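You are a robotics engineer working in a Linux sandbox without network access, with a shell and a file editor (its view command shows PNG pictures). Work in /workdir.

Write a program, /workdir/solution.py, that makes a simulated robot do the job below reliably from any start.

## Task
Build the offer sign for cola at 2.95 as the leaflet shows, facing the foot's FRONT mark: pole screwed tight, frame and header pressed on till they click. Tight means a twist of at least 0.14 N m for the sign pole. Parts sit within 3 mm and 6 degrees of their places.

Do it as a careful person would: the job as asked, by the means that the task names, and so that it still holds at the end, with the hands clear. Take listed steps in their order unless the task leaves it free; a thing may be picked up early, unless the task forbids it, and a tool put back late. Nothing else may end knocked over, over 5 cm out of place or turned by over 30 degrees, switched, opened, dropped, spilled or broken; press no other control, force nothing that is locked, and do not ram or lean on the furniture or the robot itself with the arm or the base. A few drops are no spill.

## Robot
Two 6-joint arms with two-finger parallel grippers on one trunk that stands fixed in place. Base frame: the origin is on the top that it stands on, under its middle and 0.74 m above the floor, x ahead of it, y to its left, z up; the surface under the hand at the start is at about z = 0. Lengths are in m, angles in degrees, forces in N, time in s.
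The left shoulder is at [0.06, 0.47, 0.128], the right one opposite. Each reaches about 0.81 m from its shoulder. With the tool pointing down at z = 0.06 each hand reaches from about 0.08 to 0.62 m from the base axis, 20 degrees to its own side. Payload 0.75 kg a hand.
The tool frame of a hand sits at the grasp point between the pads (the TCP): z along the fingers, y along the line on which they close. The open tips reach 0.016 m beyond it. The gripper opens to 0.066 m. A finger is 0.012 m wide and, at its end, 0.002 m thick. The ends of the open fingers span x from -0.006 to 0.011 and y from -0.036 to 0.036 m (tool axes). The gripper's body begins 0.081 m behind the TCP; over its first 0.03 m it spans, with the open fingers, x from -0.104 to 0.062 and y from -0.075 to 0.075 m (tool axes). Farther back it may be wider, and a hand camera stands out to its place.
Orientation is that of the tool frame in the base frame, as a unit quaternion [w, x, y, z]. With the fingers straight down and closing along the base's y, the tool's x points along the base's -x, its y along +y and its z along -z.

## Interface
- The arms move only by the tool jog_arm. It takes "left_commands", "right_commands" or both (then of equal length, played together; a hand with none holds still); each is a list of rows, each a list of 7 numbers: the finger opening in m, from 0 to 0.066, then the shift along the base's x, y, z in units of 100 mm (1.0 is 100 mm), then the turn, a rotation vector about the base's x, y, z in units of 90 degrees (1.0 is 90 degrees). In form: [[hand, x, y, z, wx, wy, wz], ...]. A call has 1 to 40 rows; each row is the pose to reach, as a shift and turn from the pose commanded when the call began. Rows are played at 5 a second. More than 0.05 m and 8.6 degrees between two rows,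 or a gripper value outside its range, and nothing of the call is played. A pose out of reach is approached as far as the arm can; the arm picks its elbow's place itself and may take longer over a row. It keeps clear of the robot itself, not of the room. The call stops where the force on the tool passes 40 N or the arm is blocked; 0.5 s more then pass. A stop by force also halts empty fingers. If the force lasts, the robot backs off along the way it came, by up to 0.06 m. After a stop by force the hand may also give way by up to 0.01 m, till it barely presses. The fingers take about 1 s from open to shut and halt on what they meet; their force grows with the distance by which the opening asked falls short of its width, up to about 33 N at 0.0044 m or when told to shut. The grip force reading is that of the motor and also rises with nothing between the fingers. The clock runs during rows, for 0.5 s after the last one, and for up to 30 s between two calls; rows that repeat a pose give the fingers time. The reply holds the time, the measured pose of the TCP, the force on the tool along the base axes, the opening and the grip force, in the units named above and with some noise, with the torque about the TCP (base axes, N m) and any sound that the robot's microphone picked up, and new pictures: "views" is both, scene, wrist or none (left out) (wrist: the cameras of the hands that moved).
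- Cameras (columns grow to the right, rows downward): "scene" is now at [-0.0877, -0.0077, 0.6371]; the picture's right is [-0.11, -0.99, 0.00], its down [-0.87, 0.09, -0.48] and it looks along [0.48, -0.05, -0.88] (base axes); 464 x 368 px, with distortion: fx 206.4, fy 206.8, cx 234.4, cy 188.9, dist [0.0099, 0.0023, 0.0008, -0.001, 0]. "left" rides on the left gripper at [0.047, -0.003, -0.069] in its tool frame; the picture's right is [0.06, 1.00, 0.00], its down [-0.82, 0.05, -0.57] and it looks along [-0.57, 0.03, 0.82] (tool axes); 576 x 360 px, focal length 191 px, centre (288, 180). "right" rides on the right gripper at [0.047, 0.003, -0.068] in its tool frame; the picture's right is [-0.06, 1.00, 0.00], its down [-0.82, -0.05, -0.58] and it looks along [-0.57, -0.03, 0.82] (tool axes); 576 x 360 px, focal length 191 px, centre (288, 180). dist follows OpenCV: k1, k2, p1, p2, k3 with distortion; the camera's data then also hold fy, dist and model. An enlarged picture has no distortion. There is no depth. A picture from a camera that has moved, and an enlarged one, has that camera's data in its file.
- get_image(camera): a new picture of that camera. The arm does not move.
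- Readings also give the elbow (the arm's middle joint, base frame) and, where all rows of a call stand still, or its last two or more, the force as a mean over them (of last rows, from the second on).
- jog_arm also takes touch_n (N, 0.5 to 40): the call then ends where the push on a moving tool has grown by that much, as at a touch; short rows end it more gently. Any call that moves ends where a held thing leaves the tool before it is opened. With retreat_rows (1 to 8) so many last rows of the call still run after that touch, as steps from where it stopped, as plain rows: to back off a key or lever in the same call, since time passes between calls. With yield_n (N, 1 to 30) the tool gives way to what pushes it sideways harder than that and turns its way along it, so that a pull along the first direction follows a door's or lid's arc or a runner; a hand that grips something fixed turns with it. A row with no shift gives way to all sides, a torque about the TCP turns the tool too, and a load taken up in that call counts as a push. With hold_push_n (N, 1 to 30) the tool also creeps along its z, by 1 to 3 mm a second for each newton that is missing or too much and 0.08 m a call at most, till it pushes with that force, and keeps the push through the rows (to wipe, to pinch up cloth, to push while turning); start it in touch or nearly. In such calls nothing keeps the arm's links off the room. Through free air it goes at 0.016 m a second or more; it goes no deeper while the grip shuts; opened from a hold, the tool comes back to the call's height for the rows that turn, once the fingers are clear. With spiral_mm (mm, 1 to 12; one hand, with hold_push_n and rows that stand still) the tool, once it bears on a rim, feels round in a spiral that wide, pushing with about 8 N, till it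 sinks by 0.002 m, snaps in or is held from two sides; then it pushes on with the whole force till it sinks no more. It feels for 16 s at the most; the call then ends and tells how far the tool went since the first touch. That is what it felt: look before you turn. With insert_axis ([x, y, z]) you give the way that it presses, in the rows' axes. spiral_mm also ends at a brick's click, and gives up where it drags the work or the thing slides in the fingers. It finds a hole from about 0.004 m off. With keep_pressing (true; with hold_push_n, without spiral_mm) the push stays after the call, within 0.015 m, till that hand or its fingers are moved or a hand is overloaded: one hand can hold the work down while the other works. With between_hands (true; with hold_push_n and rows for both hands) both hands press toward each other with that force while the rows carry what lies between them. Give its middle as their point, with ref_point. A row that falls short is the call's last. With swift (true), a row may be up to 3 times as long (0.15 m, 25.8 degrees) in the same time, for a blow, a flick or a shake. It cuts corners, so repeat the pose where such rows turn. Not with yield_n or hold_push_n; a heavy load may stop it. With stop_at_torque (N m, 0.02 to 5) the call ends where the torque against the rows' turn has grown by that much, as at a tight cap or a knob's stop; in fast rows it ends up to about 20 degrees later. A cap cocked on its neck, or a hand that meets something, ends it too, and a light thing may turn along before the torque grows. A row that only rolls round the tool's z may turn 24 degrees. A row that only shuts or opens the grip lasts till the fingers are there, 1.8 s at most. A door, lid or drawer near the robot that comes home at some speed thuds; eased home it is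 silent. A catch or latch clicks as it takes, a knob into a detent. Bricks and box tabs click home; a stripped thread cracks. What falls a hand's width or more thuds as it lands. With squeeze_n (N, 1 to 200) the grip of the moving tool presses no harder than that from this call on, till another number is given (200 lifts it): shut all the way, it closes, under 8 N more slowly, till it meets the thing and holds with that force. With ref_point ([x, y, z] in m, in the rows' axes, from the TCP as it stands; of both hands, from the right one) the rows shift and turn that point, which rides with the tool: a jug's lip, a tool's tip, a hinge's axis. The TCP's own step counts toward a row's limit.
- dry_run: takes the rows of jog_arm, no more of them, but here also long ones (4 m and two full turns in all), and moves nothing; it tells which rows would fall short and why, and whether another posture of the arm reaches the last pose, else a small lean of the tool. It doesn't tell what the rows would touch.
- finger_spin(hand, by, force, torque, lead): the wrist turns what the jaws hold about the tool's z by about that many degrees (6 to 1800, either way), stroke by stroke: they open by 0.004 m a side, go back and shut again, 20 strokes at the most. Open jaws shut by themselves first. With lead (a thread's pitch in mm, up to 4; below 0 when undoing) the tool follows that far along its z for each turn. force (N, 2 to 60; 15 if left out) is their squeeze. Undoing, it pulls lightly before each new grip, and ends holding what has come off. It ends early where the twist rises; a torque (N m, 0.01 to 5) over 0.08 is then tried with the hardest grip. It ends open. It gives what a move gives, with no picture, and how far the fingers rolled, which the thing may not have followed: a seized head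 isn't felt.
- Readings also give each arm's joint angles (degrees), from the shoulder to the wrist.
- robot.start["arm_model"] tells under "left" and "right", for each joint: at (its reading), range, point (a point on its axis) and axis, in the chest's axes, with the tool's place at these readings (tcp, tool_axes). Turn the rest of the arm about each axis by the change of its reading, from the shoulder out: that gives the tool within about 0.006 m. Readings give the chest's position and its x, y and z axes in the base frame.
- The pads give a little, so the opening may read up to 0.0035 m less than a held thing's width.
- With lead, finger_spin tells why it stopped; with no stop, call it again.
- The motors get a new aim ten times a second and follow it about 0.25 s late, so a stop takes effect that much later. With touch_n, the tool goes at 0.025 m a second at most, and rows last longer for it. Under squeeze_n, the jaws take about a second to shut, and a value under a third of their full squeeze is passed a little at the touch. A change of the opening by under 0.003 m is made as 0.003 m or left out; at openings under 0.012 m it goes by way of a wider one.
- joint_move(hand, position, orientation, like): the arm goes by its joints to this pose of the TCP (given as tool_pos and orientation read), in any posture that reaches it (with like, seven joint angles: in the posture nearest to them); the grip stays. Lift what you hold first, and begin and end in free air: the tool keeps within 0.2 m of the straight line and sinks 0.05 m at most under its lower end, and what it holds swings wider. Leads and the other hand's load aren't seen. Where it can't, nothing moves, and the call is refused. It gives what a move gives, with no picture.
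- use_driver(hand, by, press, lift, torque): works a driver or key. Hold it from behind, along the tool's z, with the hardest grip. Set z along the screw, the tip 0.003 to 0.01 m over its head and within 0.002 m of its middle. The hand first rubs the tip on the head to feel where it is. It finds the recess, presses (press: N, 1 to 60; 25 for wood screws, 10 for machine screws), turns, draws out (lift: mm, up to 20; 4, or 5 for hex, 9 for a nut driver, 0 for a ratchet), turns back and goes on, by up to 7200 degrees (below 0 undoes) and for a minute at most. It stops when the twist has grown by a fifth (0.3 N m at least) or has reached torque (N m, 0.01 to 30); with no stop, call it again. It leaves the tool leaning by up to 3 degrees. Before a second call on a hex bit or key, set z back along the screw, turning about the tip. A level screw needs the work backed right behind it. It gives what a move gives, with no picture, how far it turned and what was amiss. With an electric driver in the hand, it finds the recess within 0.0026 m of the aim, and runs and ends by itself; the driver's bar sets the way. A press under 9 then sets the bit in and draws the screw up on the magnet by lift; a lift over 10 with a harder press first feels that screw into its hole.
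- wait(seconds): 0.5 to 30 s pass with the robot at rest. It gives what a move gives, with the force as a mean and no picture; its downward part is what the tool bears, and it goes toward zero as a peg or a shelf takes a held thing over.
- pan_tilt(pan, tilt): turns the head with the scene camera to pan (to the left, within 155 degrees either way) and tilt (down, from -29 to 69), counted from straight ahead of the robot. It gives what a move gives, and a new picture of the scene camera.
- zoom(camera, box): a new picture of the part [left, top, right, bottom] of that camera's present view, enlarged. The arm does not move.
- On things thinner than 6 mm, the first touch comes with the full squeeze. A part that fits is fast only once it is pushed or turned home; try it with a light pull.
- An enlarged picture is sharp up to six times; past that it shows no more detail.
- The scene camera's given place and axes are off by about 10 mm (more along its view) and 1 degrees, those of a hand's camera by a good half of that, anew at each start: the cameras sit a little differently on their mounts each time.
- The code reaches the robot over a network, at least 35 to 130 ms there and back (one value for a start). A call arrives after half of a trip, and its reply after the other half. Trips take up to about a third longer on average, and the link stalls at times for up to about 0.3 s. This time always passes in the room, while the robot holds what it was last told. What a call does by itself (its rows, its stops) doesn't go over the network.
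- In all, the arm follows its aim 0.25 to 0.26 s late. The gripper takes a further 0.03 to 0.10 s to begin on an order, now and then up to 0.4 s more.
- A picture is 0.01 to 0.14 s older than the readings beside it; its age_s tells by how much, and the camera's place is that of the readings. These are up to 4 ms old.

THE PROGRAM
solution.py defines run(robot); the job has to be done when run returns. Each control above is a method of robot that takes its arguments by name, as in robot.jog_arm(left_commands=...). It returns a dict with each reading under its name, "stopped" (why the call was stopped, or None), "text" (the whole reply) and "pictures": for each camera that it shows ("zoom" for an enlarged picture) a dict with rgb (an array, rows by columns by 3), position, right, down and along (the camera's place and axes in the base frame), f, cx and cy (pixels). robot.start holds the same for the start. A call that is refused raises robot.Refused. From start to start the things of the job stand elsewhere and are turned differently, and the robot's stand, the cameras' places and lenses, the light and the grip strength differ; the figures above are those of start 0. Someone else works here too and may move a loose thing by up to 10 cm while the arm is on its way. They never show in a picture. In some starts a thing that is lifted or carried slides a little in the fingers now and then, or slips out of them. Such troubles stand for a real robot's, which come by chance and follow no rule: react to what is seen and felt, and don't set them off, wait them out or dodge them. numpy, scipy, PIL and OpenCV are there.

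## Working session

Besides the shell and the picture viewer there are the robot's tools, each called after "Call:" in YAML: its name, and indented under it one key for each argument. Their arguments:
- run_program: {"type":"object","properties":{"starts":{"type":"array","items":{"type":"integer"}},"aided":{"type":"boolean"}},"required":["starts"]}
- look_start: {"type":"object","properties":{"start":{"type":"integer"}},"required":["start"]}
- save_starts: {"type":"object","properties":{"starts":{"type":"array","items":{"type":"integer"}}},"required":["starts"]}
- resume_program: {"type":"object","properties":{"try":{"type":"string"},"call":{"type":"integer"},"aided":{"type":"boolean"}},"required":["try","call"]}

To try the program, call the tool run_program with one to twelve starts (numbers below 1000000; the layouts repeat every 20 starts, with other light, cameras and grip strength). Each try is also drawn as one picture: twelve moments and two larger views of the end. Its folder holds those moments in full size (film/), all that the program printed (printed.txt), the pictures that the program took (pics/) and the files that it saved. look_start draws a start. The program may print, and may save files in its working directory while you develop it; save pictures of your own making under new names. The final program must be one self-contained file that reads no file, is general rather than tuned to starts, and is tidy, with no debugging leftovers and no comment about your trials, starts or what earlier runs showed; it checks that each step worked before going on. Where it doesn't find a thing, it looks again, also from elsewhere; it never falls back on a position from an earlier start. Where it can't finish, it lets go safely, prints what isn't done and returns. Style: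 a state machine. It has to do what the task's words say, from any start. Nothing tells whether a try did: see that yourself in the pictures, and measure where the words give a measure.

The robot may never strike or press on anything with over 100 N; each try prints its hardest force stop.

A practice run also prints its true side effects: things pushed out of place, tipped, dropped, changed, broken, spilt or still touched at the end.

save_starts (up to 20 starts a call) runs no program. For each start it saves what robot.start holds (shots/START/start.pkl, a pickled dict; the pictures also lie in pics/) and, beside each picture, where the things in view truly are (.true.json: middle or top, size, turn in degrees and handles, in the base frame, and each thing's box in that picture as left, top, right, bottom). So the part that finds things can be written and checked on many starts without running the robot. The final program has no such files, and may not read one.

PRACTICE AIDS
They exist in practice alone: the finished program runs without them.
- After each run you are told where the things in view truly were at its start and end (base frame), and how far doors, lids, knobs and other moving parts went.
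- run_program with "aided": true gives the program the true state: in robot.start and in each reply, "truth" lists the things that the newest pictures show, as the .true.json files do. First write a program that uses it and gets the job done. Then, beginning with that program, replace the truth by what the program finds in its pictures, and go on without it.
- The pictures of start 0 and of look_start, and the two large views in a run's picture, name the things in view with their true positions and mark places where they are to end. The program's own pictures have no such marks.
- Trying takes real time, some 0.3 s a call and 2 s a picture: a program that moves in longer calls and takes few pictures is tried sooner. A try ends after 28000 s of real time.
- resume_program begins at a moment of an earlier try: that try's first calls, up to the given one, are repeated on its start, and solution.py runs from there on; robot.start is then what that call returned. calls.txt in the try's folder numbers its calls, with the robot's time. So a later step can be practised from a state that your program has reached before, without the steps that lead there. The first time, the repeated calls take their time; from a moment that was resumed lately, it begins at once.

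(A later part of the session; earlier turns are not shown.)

```bash
cd /workdir && cat src/c_vision.py src/d_arm.py
```

```text
# ---------------------------------------------------------------- fitting models to pictures

def read_camera(picture):
    U, _, Vt = np.linalg.svd(np.array([picture["right"], picture["down"], picture["along"]], float).T)
    return pose(picture["position"], U @ Vt)


class View:
    """A picture without distortion, with its camera's pose and the things that block its sight."""

    def __init__(self, picture, T, blockers=()):
        self.rgb, self.T, self.blockers = picture["rgb"], T, blockers
        self.f, self.centre = picture["f"], np.array([picture["cx"], picture["cy"]]) - 0.5
        self.image = cv2.GaussianBlur(self.rgb.astype(np.float32), (0, 0), 0.7)
        self.mask = np.zeros(self.rgb.shape[:2], np.uint8)
        self.mask[4:-4, 4:-4] = 1

    def project(self, points):
        Q = (points - self.T[:3, 3]) @ self.T[:3, :3]
        return Q[..., :2] / np.maximum(Q[..., 2:], 1e-3) * self.f + self.centre, Q[..., 2]

    def shows(self, uv):
        height, width = self.mask.shape
        return self.mask[np.clip(uv[..., 1], 0, height - 1).astype(int), np.clip(uv[..., 0], 0, width - 1).astype(int)] > 0

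    def ground(self, uv, height):
        """Where the rays through these pixels meet a level plane."""
        rays = np.c_[(uv - self.centre) / self.f, np.ones(len(uv))] @ self.T[:3, :3].T
        return self.T[:3, 3] + rays * (height - self.T[2, 3]) / np.minimum(rays[:, 2:], -0.05)

    def likeness(self, design, poses):
        """How well (-1 to 1) the picture shows a print, for each of many poses of its part."""
        uv, depth = self.project(apply(np.array(poses), design.points))
        green = cv2.GaussianBlur(self.image[..., 1], (0, 0), 0.3 * design.cell * self.f / max(np.median(depth), 0.05))
        values = cv2.remap(green, uv.astype(np.float32), None, cv2.INTER_LINEAR, borderMode=cv2.BORDER_REPLICATE)
        values -= values.mean(1, keepdims=True)
        return values @ design.pattern / np.sqrt((values ** 2).sum(1) + 16 * len(design.pattern))

    def cover(self, points):
        """Leaves out the part of the picture that these points enclose."""
        hull = cv2.convexHull(np.clip(self.project(points)[0], -1e4, 1e4).astype(np.int32))
        cv2.fillConvexPoly(self.mask, hull, 0)

    def outline(self, shape, T, step):
        """The shape's visible edge points: place, pixel, depth, outward normal, foreshortening, kind."""
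        eye = self.T[:3, 3]
        points, along, out, kind = shape.edges(apply(inv(T), eye), step)
        uv, depth = self.project(apply(T, points))
        tangent, outward = (self.project(apply(T, points + d * 1e-4))[0] - uv for d in (along, out))
        length = np.linalg.norm(tangent, axis=1) * np.maximum(depth, 1e-3) / (1e-4 * self.f)
        normal = unit(tangent[:, ::-1] * [-1, 1])
        normal *= np.sign((normal * outward).sum(1))[:, None]
        seen = (depth > 0.02) & (length > 0.1) & self.shows(uv)
        for other, U in self.blockers:
            U = inv(U)
            seen[seen] = other.first_hit(apply(U, eye), apply(U @ T, points[seen])) > 0.995
        return [a[seen] for a in (points, uv, depth, normal, np.minimum(length, 1), kind)]


def measure(view, shape, T, reach, step):
    """For each model edge point, how far off the nearest strong edge of the picture lies.

    Rows: the derivative by the pose (6), the distance and the search width in pixels,
    pixels per metre, the edge's strength (0 to 1), its foreshortening and its kind.
    """
    points, uv, depth, normal, length, kind = view.outline(shape, T, step)
    if not len(points):
        return np.zeros((0, 12))
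    width = np.maximum(reach * view.f / depth, 1.5)
    half = int(min(2 * width.max() + 6, 60))
    s, profile = np.arange(-half, half + 1), 0
    for aside in (-2, 0, 2):
        grid = (uv[:, None] + s[:, None] * normal[:, None] + aside * normal[:, None, ::-1] * [-1, 1]).astype(np.float32)
        profile = profile + cv2.remap(view.image, grid, None, cv2.INTER_LINEAR, borderMode=cv2.BORDER_REPLICATE) / 3
    slope = np.gradient(profile, axis=1)
    edge = np.linalg.norm(slope, axis=2) / np.sqrt(3)
    if shape.tint is not None:
        edge[kind == OUTLINE] = np.maximum(-slope[kind == OUTLINE] @ shape.tint, 0)
    edge[kind == MARK] = np.maximum(-slope[kind == MARK].mean(2), 0)
    middle = edge[:, 3:-3]
    peak = np.maximum(middle - np.minimum(edge[:, :-6], edge[:, 6:]), 0) * (middle >= edge[:, 2:-4]) * (middle > edge[:, 4:-2])
    power = peak ** 2 / (peak ** 2 + (1.5 if shape.tint is None else 3) ** 2)
    row, best = np.arange(len(peak)), (power * peak ** 0.25 * np.exp(-0.5 * (s[3:-3] / width[:, None]) ** 2)).argmax(1)
    a, b, c = (edge[row, best + i] for i in (2, 3, 4))
    distance = s[best + 3] + np.clip(0.5 * (a - c) / np.minimum(a - 2 * b + c, -1e-6), -0.5, 0.5)
    gradient = np.c_[normal, -(normal * (uv - view.centre)).sum(1) / view.f] * (view.f / depth[:, None]) @ view.T[:3, :3].T
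    lever = np.cross(points @ T[:3, :3].T, gradient)
    return np.c_[gradient, lever, distance, width, view.f / depth, power[row, best], length, kind]


class Fit:
    """A shape's pose fitted to pictures under a prior, with its information and its quality."""

    def __init__(self, views, shape, T, expected, prior, reaches, step):
        self.T, self.quality, self.information = T, 0.0, np.zeros((6, 6))
        for reach in reaches:
            rows = np.vstack([measure(view, shape, self.T, reach, step) for view in views])
            J, (distance, width, scale, strength, length, kind) = rows[:, :6], rows[:, 6:].T
            main = (kind >= OUTLINE) | (shape.tint is None)
            if length[main].sum() < 6:
                self.quality = 0.0
                return
            weight = strength * length * np.where(main, 0.5, 0.15) / (1 + (0.3 * width) ** 2 + (0.2 * MM * scale) ** 2)
            pull, x = prior @ offset(self.T, expected), np.zeros(6)
            for softness in (1.2, 1.2, 0.6, 0.6, 0.6, 0.6, 0.6):
                w = weight / (1 + ((distance - J @ x) / (softness * width)) ** 2) ** 2
                self.information = J.T @ (J * w[:, None])
                x = np.linalg.solve(self.information + prior, J.T @ (w * distance) - pull)
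            self.T = moved(self.T, x)
            match = strength / (1 + ((distance - J @ x) / (0.6 * width)) ** 4)
            self.quality = np.average(match[main], weights=length[main])


def guesses(view, shape, T, covariance, step, count=3000, keep=6):
    """Of many poses drawn round T, those whose outline lies best on the picture's edges."""
    points, uv, _, normal, _, kind = view.outline(shape, T, step)
    points, uv, normal, kind = (a[(kind >= OUTLINE) | (shape.tint is None)] for a in (points, uv, normal, np.maximum(kind, OUTLINE)))
    if len(points) < 6:
        return [T]
    steps = RANDOM.multivariate_normal(np.zeros(6), covariance, count)
    pixels = view.project(np.einsum("kij,nj->kni", rot(steps[:, 3:]), points @ T[:3, :3].T)
                          + (T[:3, 3] + steps[:, :3])[:, None])[0]
    u, v = (np.clip(pixels[..., i], 0, view.mask.shape[1 - i] - 1).astype(int) for i in (0, 1))
    blur = int(np.clip(np.median(np.linalg.norm(pixels - uv, axis=2)) / 8, 1, 6))
    sector = np.round(np.arctan2(normal[:, 1], normal[:, 0]) / (30 * DEG))
    score = np.zeros(u.shape, np.float32)
    for k in np.unique(kind):
        tint = shape.tint if k == OUTLINE else -np.array(DARK)
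        gy, gx = np.gradient(view.image @ np.float32(DARK if tint is None else tint))
        size = np.hypot(gx, gy) + 1e-6
        for i in np.unique(sector[kind == k]):
            cosine = -(gx * np.cos(i * 30 * DEG) + gy * np.sin(i * 30 * DEG)) / size
            response = np.float32(((np.abs(cosine) if tint is None else cosine) > 0.92) * size ** 2 / (size ** 2 + 25))
            response = cv2.GaussianBlur(cv2.dilate(response, np.ones((blur, blur))), (0, 0), blur)
            chosen = (sector == i) & (kind == k)
            score[:, chosen] = response[v[:, chosen], u[:, chosen]]
    total = np.where(view.mask[v, u] > 0, score, 0.15).mean(1)
    return [T] + [moved(T, steps[i]) for i in np.argsort(-total)[:keep]]


def locate(views, shape, expected, covariance):
    """Finds a shape near its expected pose; the first view shows the most of it."""
    step = 2 * MM if len(shape.hull) and np.ptp(shape.corners, axis=0).max() > 0.1 else MM
    prior = np.linalg.inv(covariance)

    def merit(fit):
        return fit.quality - 0.004 * offset(fit.T, expected) @ prior @ offset(fit.T, expected)

    starts = guesses(views[0], shape, expected, covariance, 2 * step)
    rough = [Fit(views[:1], shape, T, expected, prior, np.array(reaches) * MM, 2 * step)
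             for poses, reaches in ((starts[:3], (4, 3, 2, 1, 0.5)), (starts, (1.5, 1, 0.5))) for T in poses]
    return max((Fit(views, shape, fit.T, expected, prior, np.array([0.7, 0.5, 0.3]) * MM, step)
                for fit in sorted(rough, key=merit)[-2:]), key=merit)


# ---------------------------------------------------------------- the arms

SHOULDER = {"left": np.array([0.06, 0.47, 0.128]), "right": np.array([0.06, -0.47, 0.128])}
UPPER_ARM, FOREARM, HAND_LENGTH = np.array([0.06, 0, 0.3]), 0.3, 0.2
JOINT_RANGE = np.array([[-172, -100, 6, -172, 8, -172], [172, 68, 172, 172, 123, 172]]) * DEG


def links(hand, q):
    """Elbow, wrist and tool pose at joint angles q (one set or many)."""
    q = np.asarray(q)
    R = turn(2, q[..., 0]) @ turn(1, q[..., 1])
    elbow = SHOULDER[hand] + R @ UPPER_ARM
    R = R @ turn(1, q[..., 2])
    wrist = elbow + FOREARM * R[..., 2]
    T = np.zeros(q.shape[:-1] + (4, 4))
    T[..., :3, :3] = R @ turn(2, q[..., 3]) @ turn(1, q[..., 4]) @ turn(2, q[..., 5])
    T[..., :3, 3], T[..., 3, 3] = wrist + HAND_LENGTH * T[..., :3, 2], 1
    return elbow, wrist, T


def tool_at(hand, q):
    return links(hand, q)[2]


def joints_for(hand, T):
    """Joint angles for tool poses (one or many); a pose out of reach gives a stretched arm."""
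    T = np.asarray(T)
    w = T[..., :3, 3] - HAND_LENGTH * T[..., :3, 2] - SHOULDER[hand]
    upper, bend = np.linalg.norm(UPPER_ARM), np.arctan2(UPPER_ARM[0], UPPER_ARM[2])
    d, lean = np.linalg.norm(w, axis=-1), np.arctan2(np.hypot(w[..., 0], w[..., 1]), w[..., 2])
    first = lean - np.arccos(np.clip((upper ** 2 + d * d - FOREARM ** 2) / (2 * upper * d), -1, 1))
    second = lean + np.arccos(np.clip((FOREARM ** 2 + d * d - upper ** 2) / (2 * FOREARM * d), -1, 1))
    swing = np.arctan2(w[..., 1], w[..., 0])
    M = np.swapaxes(turn(2, swing) @ turn(1, second), -1, -2) @ T[..., :3, :3]
    return np.stack([swing, first - bend, second - first + bend, np.arctan2(M[..., 1, 2], M[..., 0, 2]),
                     np.arccos(np.clip(M[..., 2, 2], -1, 1)), np.arctan2(M[..., 2, 1], -M[..., 2, 0])], axis=-1)


def ease(q):
    """How far, in degrees, the joints stay inside their ranges, short of a stretched arm and of a wrist over the shoulder."""
    radius = (turn(1, q[..., 1]) @ UPPER_ARM)[..., 0] + FOREARM * np.sin(q[..., 1] + q[..., 2])
    limits = np.minimum(q - JOINT_RANGE[0], JOINT_RANGE[1] - q).min(-1)
    return np.min([limits, q[..., 2] - 26 * DEG, (radius - 0.07) / FOREARM], axis=0) / DEG
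```

```bash
cd /workdir && cat src/e_world.py src/f_space.py
```

```text
# ---------------------------------------------------------------- what the robot knows

class Thing:
    def __init__(self, shape, parent, reference, index):
        self.shape, self.parent, self.reference, self.index = shape, parent, reference, index


class World:
    """A Kalman filter over the joints' zero errors, the cameras' mounts and the poses of the things.

    A thing's pose counts from its parent: the base (None), a hand or another thing.
    """

    def __init__(self):
        self.x, self.P, self.things, self.slots, self.joints = np.zeros(0), np.zeros((0, 0)), {}, {}, {}
        self.zero = {hand: self.grow(np.array([0.8, 0.8, 0.8, 2.5, 2.5, 3]) * DEG) for hand in HANDS}
        self.mount = {hand: self.grow(spread(5, 5, 5, 0.6, 0.6, 0.6)) for hand in HANDS}
        self.mount["scene"] = self.grow(spread(8, 8, 12, 1, 1, 1))

    def grow(self, sigma):
        self.x, self.P = np.r_[self.x, np.zeros(6)], np.pad(self.P, (0, 6))
        index = np.arange(len(self.x) - 6, len(self.x))
        self.P[index, index] = sigma ** 2
        return index

    def put(self, name, shape, parent, T, sigma):
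        """Sets a thing down at T in its parent's frame, forgetting where it was."""
        if name not in self.slots:
            self.slots[name] = self.grow(sigma)
        index = self.slots[name]
        self.x[index], self.P[index], self.P[:, index] = 0, 0, 0
        self.P[index, index] = sigma ** 2
        self.things[name] = Thing(shape, parent, T, index)

    def doubt(self, name, sigma):
        index = self.things[name].index
        self.P[index, index] += sigma ** 2

    def loosen(self, hand, angle):
        """The joints' errors change with the posture; angle is how far the arm moves."""
        self.P[self.zero[hand], self.zero[hand]] += (np.array([0.15, 0.2, 0.2, 0.5, 0.5, 0.3]) * DEG) ** 2 * min(angle, 1)

    def relative(self, name, x=None):
        """A thing's pose in its parent's frame. What a hand holds turns about the fingers."""
        thing = self.things[name]
        step = (self.x if x is None else x)[thing.index]
        return moved(np.eye(4), step) @ thing.reference if thing.parent in HANDS else moved(thing.reference, step)

    def place(self, name, x=None):
        """The true pose of a thing or of a hand's tool in the base frame."""
        x = self.x if x is None else x
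        if name is None:
            return np.eye(4)
        if name in HANDS:
            return tool_at(name, self.joints[name] + x[self.zero[name]])
        return self.place(self.things[name].parent, x) @ self.relative(name, x)

    def lineage(self, name):
        """The name and all that it rides on."""
        if name is None:
            return []
        return [name] + ([] if name in HANDS else self.lineage(self.things[name].parent))

    def riders(self, name):
        """All that rides on a thing or a hand."""
        direct = [other for other, thing in self.things.items() if thing.parent == name]
        return direct + [rider for other in direct for rider in self.riders(other)]

    def camera(self, camera, nominal, x=None):
        """A camera's true pose, from its nominal one in the tool frame (scene: in the base frame)."""
        error = moved(np.eye(4), (self.x if x is None else x)[self.mount[camera]])
        return self.place(camera if camera in HANDS else None, x) @ nominal @ error

    def expect(self, name, camera, nominal):
        """How the pose in which a camera sees a thing varies with the filter's state."""
        expected, eye = self.place(name), self.camera(camera, nominal)
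        blocks = [self.zero[n] if n in HANDS else self.things[n].index for n in self.lineage(name)]
        J = np.zeros((6, len(self.x)))
        for i in np.unique(np.r_[(*blocks, self.mount[camera], self.zero.get(camera, []))]).astype(int):
            x = self.x + 1e-6 * (np.arange(len(self.x)) == i)
            J[:, i] = offset(eye @ inv(self.camera(camera, nominal, x)) @ self.place(name, x), expected) / 1e-6
        slack = spread(0.15, 0.15, 0.15, 0.1, 0.1, 0.1) * (1 if camera in HANDS else 4)
        return J, J @ self.P @ J.T + np.diag(slack ** 2)

    def learn(self, name, J, covariance, fit, blur):
        """Takes in a fit that was made under this covariance; blur is the covariance of the fit's own errors."""
        prior, soften = np.linalg.inv(covariance), np.linalg.inv(np.eye(6) + fit.information @ blur)
        posterior, gain = np.linalg.inv(prior + soften @ fit.information), self.P @ J.T @ prior
        self.x = self.x + gain @ posterior @ soften @ (prior + fit.information) @ offset(fit.T, self.place(name))
        self.P = self.P - gain @ (covariance - posterior) @ gain.T
        self.P = (self.P + self.P.T) / 2

    def hand_to(self, name, parent, sigma):
        """Makes a thing ride on another parent from where it is."""
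        self.put(name, self.things[name].shape, parent, inv(self.place(parent)) @ self.place(name), sigma)

    def carried(self, hand):
        return [name for name in self.riders(hand) if name in SHAPES]


# ---------------------------------------------------------------- clearance and paths

PALM = np.array([(-30, 24, -76, 76, -104, -75), (20, 63, -14, 14, -92, -62),
                 (-118, -30, -33, 33, -145, -95), (-40, 28, -35, 35, -220, -100)]).reshape(-1, 3, 2) * MM
FINGER = np.array([(-5, 9.4, 0, 4.5, 8, 16), (-8, 11, 0, 8, 0, 8), (-11.4, 13, 0, 12.5, -10, 0),
                   (-16, 16, 0, 18, -22, -10), (-24, 24, 0, 24, -36, -22), (-32, 32, 0, 30, -75, -36)]).reshape(-1, 3, 2) * MM
FIXTURES = [(T, np.reshape(boxes, (-1, 3, 2)) * MM) for T, boxes in (
    (at(), [(-50, 62, -55, 55, 0, 20)]), (at(10, R=ry(-18)), [(-40, 32, -32, 32, 0, 400), (-40, 32, -32, 32, 400, 650)]),
    (at(), [(-250, 20, -90, 90, 560, 750)]),
    *((at(60, side * 470), [(-100, 102, -102, 102, 0, 10), (-185, 75, -72, 72, 0, 130)]) for side in (1, -1)))]
FINGER_SHADOWS = [np.array([(x, y, z) for z, xs, ys in levels for x in xs for y in ys]) * MM for levels in (
    ((16.5, (-3, 8.6), (-0.7, 2.4)), (-42, (-24, 20), (4.5, 28))), ((-36, (0, 21), (4.5, 34)), (-52, (0, 32), (5.5, 34))))]
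LINK_RADIUS = 0.04


def skin(boxes, spacing):
    """Points on the surfaces of boxes."""
    points = []
    for box in boxes:
        grid = np.array(list(itertools.product(*(np.linspace(a, b, int((b - a) / spacing) + 2) for a, b in box))))
        points.append(grid[np.isclose(grid[..., None], box).any((1, 2))])
    return np.vstack(points)


PALM_SKIN = skin(PALM, 0.02)
FINGER_SKIN = np.vstack([skin(FINGER[:3], 0.007), skin(FINGER[3:], 0.014)])


def finger_points(width, points=FINGER_SKIN):
    return np.vstack([(points + [0, width / 2, 0]) * [1, side, 1] for side in (-1, 1)])


def hand_points(width):
    return np.vstack([finger_points(width), PALM_SKIN])


def hand_boxes(width):
    finger = FINGER + np.array([0, width / 2, 0])[:, None]
    return np.vstack([PALM, finger, np.sort(finger * np.array([1, -1, 1])[:, None], axis=2)])


def arm_boxes(hand, q, width):
    """An arm as obstacles: pairs of a pose and the boxes in it."""
    elbow, wrist, T = links(hand, q)
    solids = [(T, hand_boxes(width))]
    for a, b in ((SHOULDER[hand], elbow), (elbow, wrist)):
        z = unit(b - a)
        y = np.array([-np.sin(q[0]), np.cos(q[0]), 0])
        box = np.array([[(0, 0), (0, 0), (0, np.linalg.norm(b - a))]]) + [-LINK_RADIUS, LINK_RADIUS]
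        solids.append((pose(a, np.c_[np.cross(y, z), y, z]), box))
    return solids


def gap(points, solids, far=0.06):
    """The least distance from each set of points to any of the solids, up to far."""
    least = np.full(points.shape[:-1], far)
    for T, boxes in solids:
        local = (points - T[:3, 3]) @ T[:3, :3]
        near = ((local > boxes[..., 0].min(0) - far) & (local < boxes[..., 1].max(0) + far)).all(-1)
        if near.any():
            beyond = np.maximum(boxes[..., 0] - local[near][:, None], local[near][:, None] - boxes[..., 1])
            distance = np.linalg.norm(np.maximum(beyond, 0), axis=2) + np.minimum(beyond.max(2), 0)
            least[near] = np.minimum(least[near], distance.min(1))
    return least.min(-1)


class Space:
    """The room that one arm, with given points on its tool, has among given solids."""

    def __init__(self, hand, points, solids):
        self.hand, self.points, self.solids = hand, points, solids

    def clearance(self, q, table=0.0):
        """For each set of joint angles, the least distance to a solid or to the table at this height."""
        q = np.reshape(q, (-1, 6))
        elbow, wrist, T = links(self.hand, q)
        points = apply(T, self.points)
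        forearm = elbow[:, None] + np.linspace(0, 1, 8)[:, None] * (wrist - elbow)[:, None]
        return np.min([gap(points, self.solids), points[..., 2].min(1) - table,
                       gap(forearm, self.solids, 0.1) - LINK_RADIUS], axis=0)

    def sweep(self, a, b):
        """Joint angles from a to b, so dense that no point of the hand jumps over 15 mm."""
        count = int(np.abs(b - a) @ [0.6, 0.6, 0.5, 0.25, 0.25, 0.15] / 0.015) + 2
        return np.linspace(a, b, count)

    def exits(self, q):
        """Postures by way of which the arm may leave or reach this one: lifted, drawn back or folded."""
        T = tool_at(self.hand, q)
        lifted = joints_for(self.hand, [at(z=z) @ T for z in (25, 50, 100, 180)] + [T @ at(z=-50)])
        return [exit_ for exit_ in (*lifted, np.r_[q[0], -25 * DEG, 95 * DEG, q[3:]]) if ease(exit_) > -5]

    def path(self, start, goal, margin=0.025):
        """Joint angles through which the arm passes freely from start to goal, or None."""
        tools, room = tool_at(self.hand, np.array([start, goal])), self.clearance([start, goal])
        least_ease = min(-5, ease(start) - 1, ease(goal) - 1)

        @functools.cache
        def free(a, b):
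            q = self.sweep(np.array(a), np.array(b))
            away = np.linalg.norm(tool_at(self.hand, q)[:, None, :3, 3] - tools[:, :3, 3], axis=2)
            need = np.minimum(np.minimum(room - MM, np.maximum(room - 0.01, 0.004)) + 0.1 * away, margin).min(1)
            return ease(q).min() > least_ease and all((self.clearance(q[i::6]) >= need[i::6]).all() for i in (0, 3, 1, 4, 2, 5) if i < len(q))

        ups, downs = self.exits(start), self.exits(goal)
        vias = (start + goal) / 2 + RANDOM.normal(0, 0.35, (150, 6))
        vias = vias[(ease(vias) > 10) & (np.abs(tool_at(self.hand, vias)[:, 2, 3] - 0.29) < 0.1)]
        vias = [q for q in vias[:30] if self.clearance(q)[0] > margin]
        routes = [np.array([start, *up, *via, *down, goal]) for up in [[], *zip(ups)] for down in [[], *zip(downs)] for via in [[], *zip(vias)]]
        for route in sorted(routes, key=lambda route: np.linalg.norm(np.diff(route, axis=0), axis=1).sum()):
            if all(free(tuple(a), tuple(b)) for a, b in zip(route, route[1:])):
                return route
        return None
```

```bash
cd /workdir && cat src/g_cell.py
```

```text
# ---------------------------------------------------------------- moving and looking

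RUN_UP = np.array([1, -1.5, -1.5, 1.5, 1.5, 3]) * DEG
FRICTION = np.array([0.25, 0.65, 0.65, 0.15, 0.3, 0.4]) * DEG
STIFFNESS = np.array([250, 280, 185, 45, 45, 10])
PARKED = {"left": at(340, 470, 260, DOWN), "right": at(340, -470, 260, DOWN)}
NEAR = spread(40, 40, 40, 20, 20, 20)
SLIP = spread(7, 0.1, 7, 0.3, 10, 0.3)
LEAST_QUALITY = {"foot": 0.65, "holder": 0.45, "pole": 0.35}


def blur(name, shape, T, eye):
    """The errors that a fit is prone to: along the line of sight, and in the plane of a flat part that is seen edge on."""
    sight = apply(T, shape.corners.mean(0)) - eye
    errors = [np.r_[0.005 * sight, 0, 0, 0]]
    if name in (*TILES, "frame", "header") and abs(unit(sight) @ T[:3, 1]) < 0.25:
        shift, angle = (8 * MM, 8 * DEG) if name in TILES else (2 * MM, 1.5 * DEG)
        errors += [np.r_[shift * T[:3, 0], 0, 0, 0], np.r_[shift * T[:3, 2], 0, 0, 0], np.r_[0, 0, 0, angle * T[:3, 1]]]
    return np.transpose(errors) @ errors


class Trouble(Exception):
    """A step did not work."""


class Cell:
    """The robot's controls in terms of true poses."""

    def __init__(self, robot):
        self.robot, self.world, self.readings = robot, World(), dict(robot.start)
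        self.lens = dict(robot.start["pictures"])
        self.command = {hand: self.reading(hand) for hand in HANDS}
        self.lead = {hand: np.array([0.3, -0.9, 0.5, 0, -1, 0.6]) * DEG for hand in HANDS}
        self.drag = {hand: np.zeros(6) for hand in HANDS}
        self.opening, self.grasp, self.clicked = {hand: 0.066 for hand in HANDS}, {}, False
        self.nominal = {hand: inv(self.reading(hand)) @ read_camera(self.lens[hand]) for hand in HANDS}
        self.nominal["scene"] = read_camera(self.lens["scene"])
        self.take(robot.start)

    def reading(self, hand):
        w, x, y, z = self.readings[hand + "_orientation"]
        return pose(self.readings[hand + "_tool_pos"], Rotation.from_quat([x, y, z, w]).as_matrix())

    def width(self, hand):
        return self.readings[hand + "_width"]

    def take(self, reply):
        self.readings.update(reply)
        self.clicked |= "snap" in reply.get("text", "")
        for hand in HANDS:
            if hand + "_tool_pos" in reply:
                self.world.joints[hand] = joints_for(hand, self.reading(hand))
        return reply

    def call(self, control, **arguments):
        return self.take(getattr(self.robot, control)(**arguments))

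    def posture(self, hand):
        return self.world.joints[hand] + self.world.x[self.world.zero[hand]]

    def aims(self, hand, joints):
        """The commands that take the joints truly through these angles, against their sag and friction."""
        commands = []
        for before, q in zip([self.posture(hand), *joints], joints):
            self.drag[hand] = np.clip(self.drag[hand] + q - before, -FRICTION, FRICTION)
            commands.append(tool_at(hand, q - self.world.x[self.world.zero[hand]] + self.lead[hand] + self.drag[hand]))
        return commands

    def play(self, hand, poses, **options):
        """Commands these poses, one a row."""
        for first in range(0, len(poses), 40):
            part = poses[first:first + 40]
            rows = [[self.opening[hand], *map(float, offset(T, self.command[hand]) / np.repeat([0.1, np.pi / 2], 3))] for T in part]
            before = self.world.joints[hand]
            reply = self.call("jog_arm", **{hand + "_commands": rows}, **options)
            self.world.loosen(hand, np.abs(self.world.joints[hand] - before).max() + 2 * DEG)
            self.command[hand] = self.reading(hand) if reply["stopped"] else part[-1]
            if "out of reach" in reply["text"] and not reply["stopped"]:
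                self.command_anew(hand)
                raise Trouble(f"the {hand} arm fell short")
            if reply["stopped"]:
                break
        return reply

    def command_anew(self, hand):
        """After a row that fell short, the commanded pose is unknown: this sets it to a known one."""
        T = self.command[hand] = at(z=10) @ self.reading(hand)
        x, y, z, w = map(float, Rotation.from_matrix(T[:3, :3]).as_quat())
        self.call("joint_move", hand=hand, position=T[:3, 3].tolist(), orientation=[w, x, y, z], like=self.readings[hand + "_joint angles"])

    def follow(self, hand, poses, shift, angle=4 * DEG, **options):
        """Passes through poses at a pace of so many metres and radians a row, starting and ending softly."""
        poses = [self.command[hand], *poses]
        steps = np.array([offset(B, A) for A, B in zip(poses, poses[1:])])
        cost = np.maximum(np.linalg.norm(steps[:, :3], axis=1) / shift, np.linalg.norm(steps[:, 3:], axis=1) / angle)
        cost = np.r_[0, np.cumsum(cost + 1e-9)]
        pace = np.ones(int(cost[-1]) + 2)
        pace[[0, -1]] = 0.5
        rows = []
        for c in np.cumsum(pace) / pace.sum() * cost[-1]:
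            i = min(np.searchsorted(cost, c) - 1, len(steps) - 1)
            rows.append(moved(poses[i], steps[i] * (c - cost[i]) / (cost[i + 1] - cost[i])))
        return self.play(hand, rows, **options)

    def go(self, hand, joints, shift, angle=4 * DEG):
        if self.follow(hand, self.aims(hand, joints), shift, angle)["stopped"]:
            raise Trouble(f"the {hand} arm was stopped")

    def line(self, hand, T, pace=0.012):
        self.go(hand, [joints_for(hand, T)], pace)

    def travel(self, hand, T):
        """Takes the tool to a pose by a free path."""
        space = self.space(hand)
        routes = (space.path(self.posture(hand), joints_for(hand, T), margin) for margin in (0.025, 0.025, 0.015))
        route = next((route for route in routes if route is not None), None)
        if route is None:
            raise Trouble(f"the {hand} arm has no free way")
        pace = 0.7 if self.world.carried(hand) else 1
        self.go(hand, np.vstack([space.sweep(a, b) for a, b in zip(route, route[1:])]), 0.04 * pace, 7.5 * DEG * pace)

    def park(self, hand):
        if not self.is_at(hand, PARKED[hand], NEAR):
            self.travel(hand, PARKED[hand])

    def withdraw(self, hand):
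        """Leaves whatever the hand is near, lifting a load and drawing empty fingers back, and parks it."""
        T = self.world.place(hand)
        away = at(z=50) @ T if self.world.carried(hand) else T @ at(z=-50)
        if not self.is_at(hand, PARKED[hand], NEAR) and ease(joints_for(hand, away)) > 0:
            self.line(hand, away)
        self.park(hand)

    def is_at(self, hand, T, tolerance, point=np.eye(4)):
        """Whether a point of the tool is within the tolerance, in its own axes, of where this pose puts it."""
        return (np.abs(offset(inv(T @ point) @ self.world.place(hand) @ point, np.eye(4))) <= tolerance).all()

    def arrive(self, hand, T, way, tolerance, point=np.eye(4)):
        """Comes to a pose through a free one.

        Each try runs up from the same side, so that the joints' friction repeats and can be allowed for.
        """
        goal, free = joints_for(hand, T), joints_for(hand, way)
        if ease(goal) < -3:
            raise Trouble(f"the {hand} arm does not reach")
        for attempt in range(7):
            self.go(hand, [free, free + RUN_UP, free, goal], 0.012, 2 * DEG)
            if self.is_at(hand, T, tolerance, point):
                return
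            if attempt > 1 and not self.is_at(hand, T, 10 * tolerance, point):
                raise Trouble(f"the {hand} arm is held back")
            gain = 0.4 if attempt > 1 or self.is_at(hand, T, 3 * tolerance, point) else 0.9
            self.lead[hand] = np.clip(self.lead[hand] + gain * (goal - self.posture(hand)), -5 * DEG, 5 * DEG)

    def push(self, hand, T, force):
        """Commands a pose and so much beyond it as the soft joints need to push there with this force."""
        q = joints_for(hand, T)
        slope = (tool_at(hand, q + 1e-6 * np.eye(6))[:, :3, 3] - T[:3, 3]) / 1e-6
        return self.follow(hand, self.aims(hand, [q + slope @ force / STIFFNESS]), 0.003)

    def roll(self, hand, angle, step, **options):
        """Rolls the tool about its z, so many degrees a row. Tells whether it was stopped."""
        start, count = self.command[hand], int(abs(angle) / step) + 1
        poses = [start @ at(R=rz(angle * (i + 1) / count)) for i in range(count)]
        rows = int(160 / step)
        return any(self.play(hand, poses[i:i + rows], **options)["stopped"] for i in range(0, count, rows))

    def grip(self, hand, opening, **options):
        self.opening[hand] = float(opening)
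        self.play(hand, [self.command[hand]] * 2, **options)
        return self.width(hand)

    def holds(self, hand):
        width = self.grasp[hand].width
        return max(width - 0.005, 0.001) < self.width(hand) < width + 0.003

    def arm(self, hand):
        return arm_boxes(hand, self.posture(hand), self.width(hand))

    def solids(self, without=()):
        """The fixtures and the things that stand about."""
        world = self.world
        return FIXTURES + [(world.place(name), thing.shape.hull) for name, thing in world.things.items()
                           if len(thing.shape.hull) and not {*without, *HANDS} & {*world.lineage(name)}]

    def space(self, hand):
        """The room that an arm has with what it carries."""
        world, other = self.world, OTHER[hand]
        load = [apply(world.relative(name), skin(SHAPES[name].hull, 0.012)) for name in world.carried(hand)]
        solids = self.solids() + self.arm(other) + [(world.place(name), SHAPES[name].hull) for name in world.carried(other)]
        return Space(hand, np.vstack([hand_points(self.width(hand)), *load]), solids)

    def turn_head(self, pan):
        self.lens["scene"] = self.call("pan_tilt", pan=pan, tilt=60)["pictures"]["scene"]
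        self.nominal["scene"] = read_camera(self.lens["scene"])

    def picture(self, camera, points, margin):
        """An enlarged picture that holds these points; None where they are out of view."""
        lens = self.lens[camera]
        height, width = lens["rgb"].shape[:2]
        Q = apply(inv(self.world.camera(camera, self.nominal[camera])), points)
        Q = Q[Q[:, 2] > 0.02]
        if not len(Q):
            return None
        uv, border = Q[:, :2] / Q[:, 2:] * lens["f"] + [lens["cx"], lens["cy"]], margin * lens["f"] / Q[:, 2:]
        size = np.array([width, height])
        lo, hi = np.maximum((uv - border).min(0), 0), np.minimum((uv + border).max(0), size)
        if (hi <= lo).any():
            return None
        half = size / 2 * np.clip(((hi - lo) / size).max(), 1 / 6, 0.99)
        middle = np.clip((lo + hi) / 2, half, size - half)
        return self.call("zoom", camera=camera, box=[*map(float, middle - half), *map(float, middle + half)])["pictures"]["zoom"]

    def view(self, camera, picture, name, alone=False):
        """A picture for finding a thing in, knowing what blocks the sight (alone: but for what rides on it)."""
        world = self.world
        blockers = [(thing.shape, world.place(other)) for other, thing in world.things.items()
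                    if len(thing.shape.hull) and other != name and not (alone and name in world.lineage(other))]
        blockers += [(Shape(np.c_[boxes.reshape(-1, 6) / MM, np.zeros(len(boxes))]), T)
                     for hand in HANDS if hand != camera for T, boxes in self.arm(hand)]
        view = View(picture, world.camera(camera, self.nominal[camera]), blockers)
        if camera in HANDS and name in SHAPES:
            for side, shadow in itertools.product((-1, 1), FINGER_SHADOWS):
                if camera in world.lineage(name):
                    blockers.append((Convex((shadow + [0, self.grasp[camera].width / 2 + MM, 0]) * [1, side, 1]), world.place(camera)))
                else:
                    view.cover(apply(world.place(camera), (shadow + [0, self.width(camera) / 2, 0]) * [1, side, 1]))
        return view

    def sight(self, camera, names, detail=None):
        """Looks at things in a picture of them all, and in one of some points of detail. Gives those that it finds."""
        world = self.world
        self.call("wait", seconds=0.5)
        doubt = max(np.diag(world.expect(name, camera, self.nominal[camera])[1])[:3].max() for name in names)
        corners = np.vstack([apply(world.place(name), world.things[name].shape.corners) for name in names])
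        pictures = [self.picture(camera, points, 3 * np.sqrt(doubt) + 4 * MM) for points in (corners, detail) if points is not None]
        pictures = [picture for picture in pictures if picture is not None]
        return [name for name in names if pictures and
                self.absorb(camera, name, [self.view(camera, picture, name) for picture in pictures], LEAST_QUALITY.get(name, 0.5))]

    def absorb(self, camera, name, views, least):
        """Fits a thing to views of it and, if it is there, learns from them. A held part may have slid far."""
        world, thing = self.world, self.world.things[name]
        J, covariance = world.expect(name, camera, self.nominal[camera])
        fit = locate(views, thing.shape, world.place(name), covariance)
        if fit.quality < 0.7 and name in SHAPES and thing.parent in HANDS and not (name in TILES and camera == thing.parent):
            wider = covariance + J[:, thing.index] * SLIP ** 2 @ J[:, thing.index].T
            slid = locate(views, thing.shape, world.place(name), wider)
            if slid.quality > max(fit.quality + 0.1, least):
                world.doubt(name, SLIP)
                fit, covariance = slid, wider
        if fit.quality >= least:
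            world.learn(name, J, covariance, fit, blur(name, thing.shape, fit.T, views[0].T[:3, 3]))
        return fit.quality >= least

    def find_fingers(self, hand):
        """Learns where the hand's camera sits from its view of the fingertips."""
        self.world.put(hand + " fingers", fingers(self.width(hand)), hand, np.eye(4), spread(0.3, 0.2, 0.3, 0.3, 0.3, 0.2))
        return bool(self.sight(hand, [hand + " fingers"]))
```

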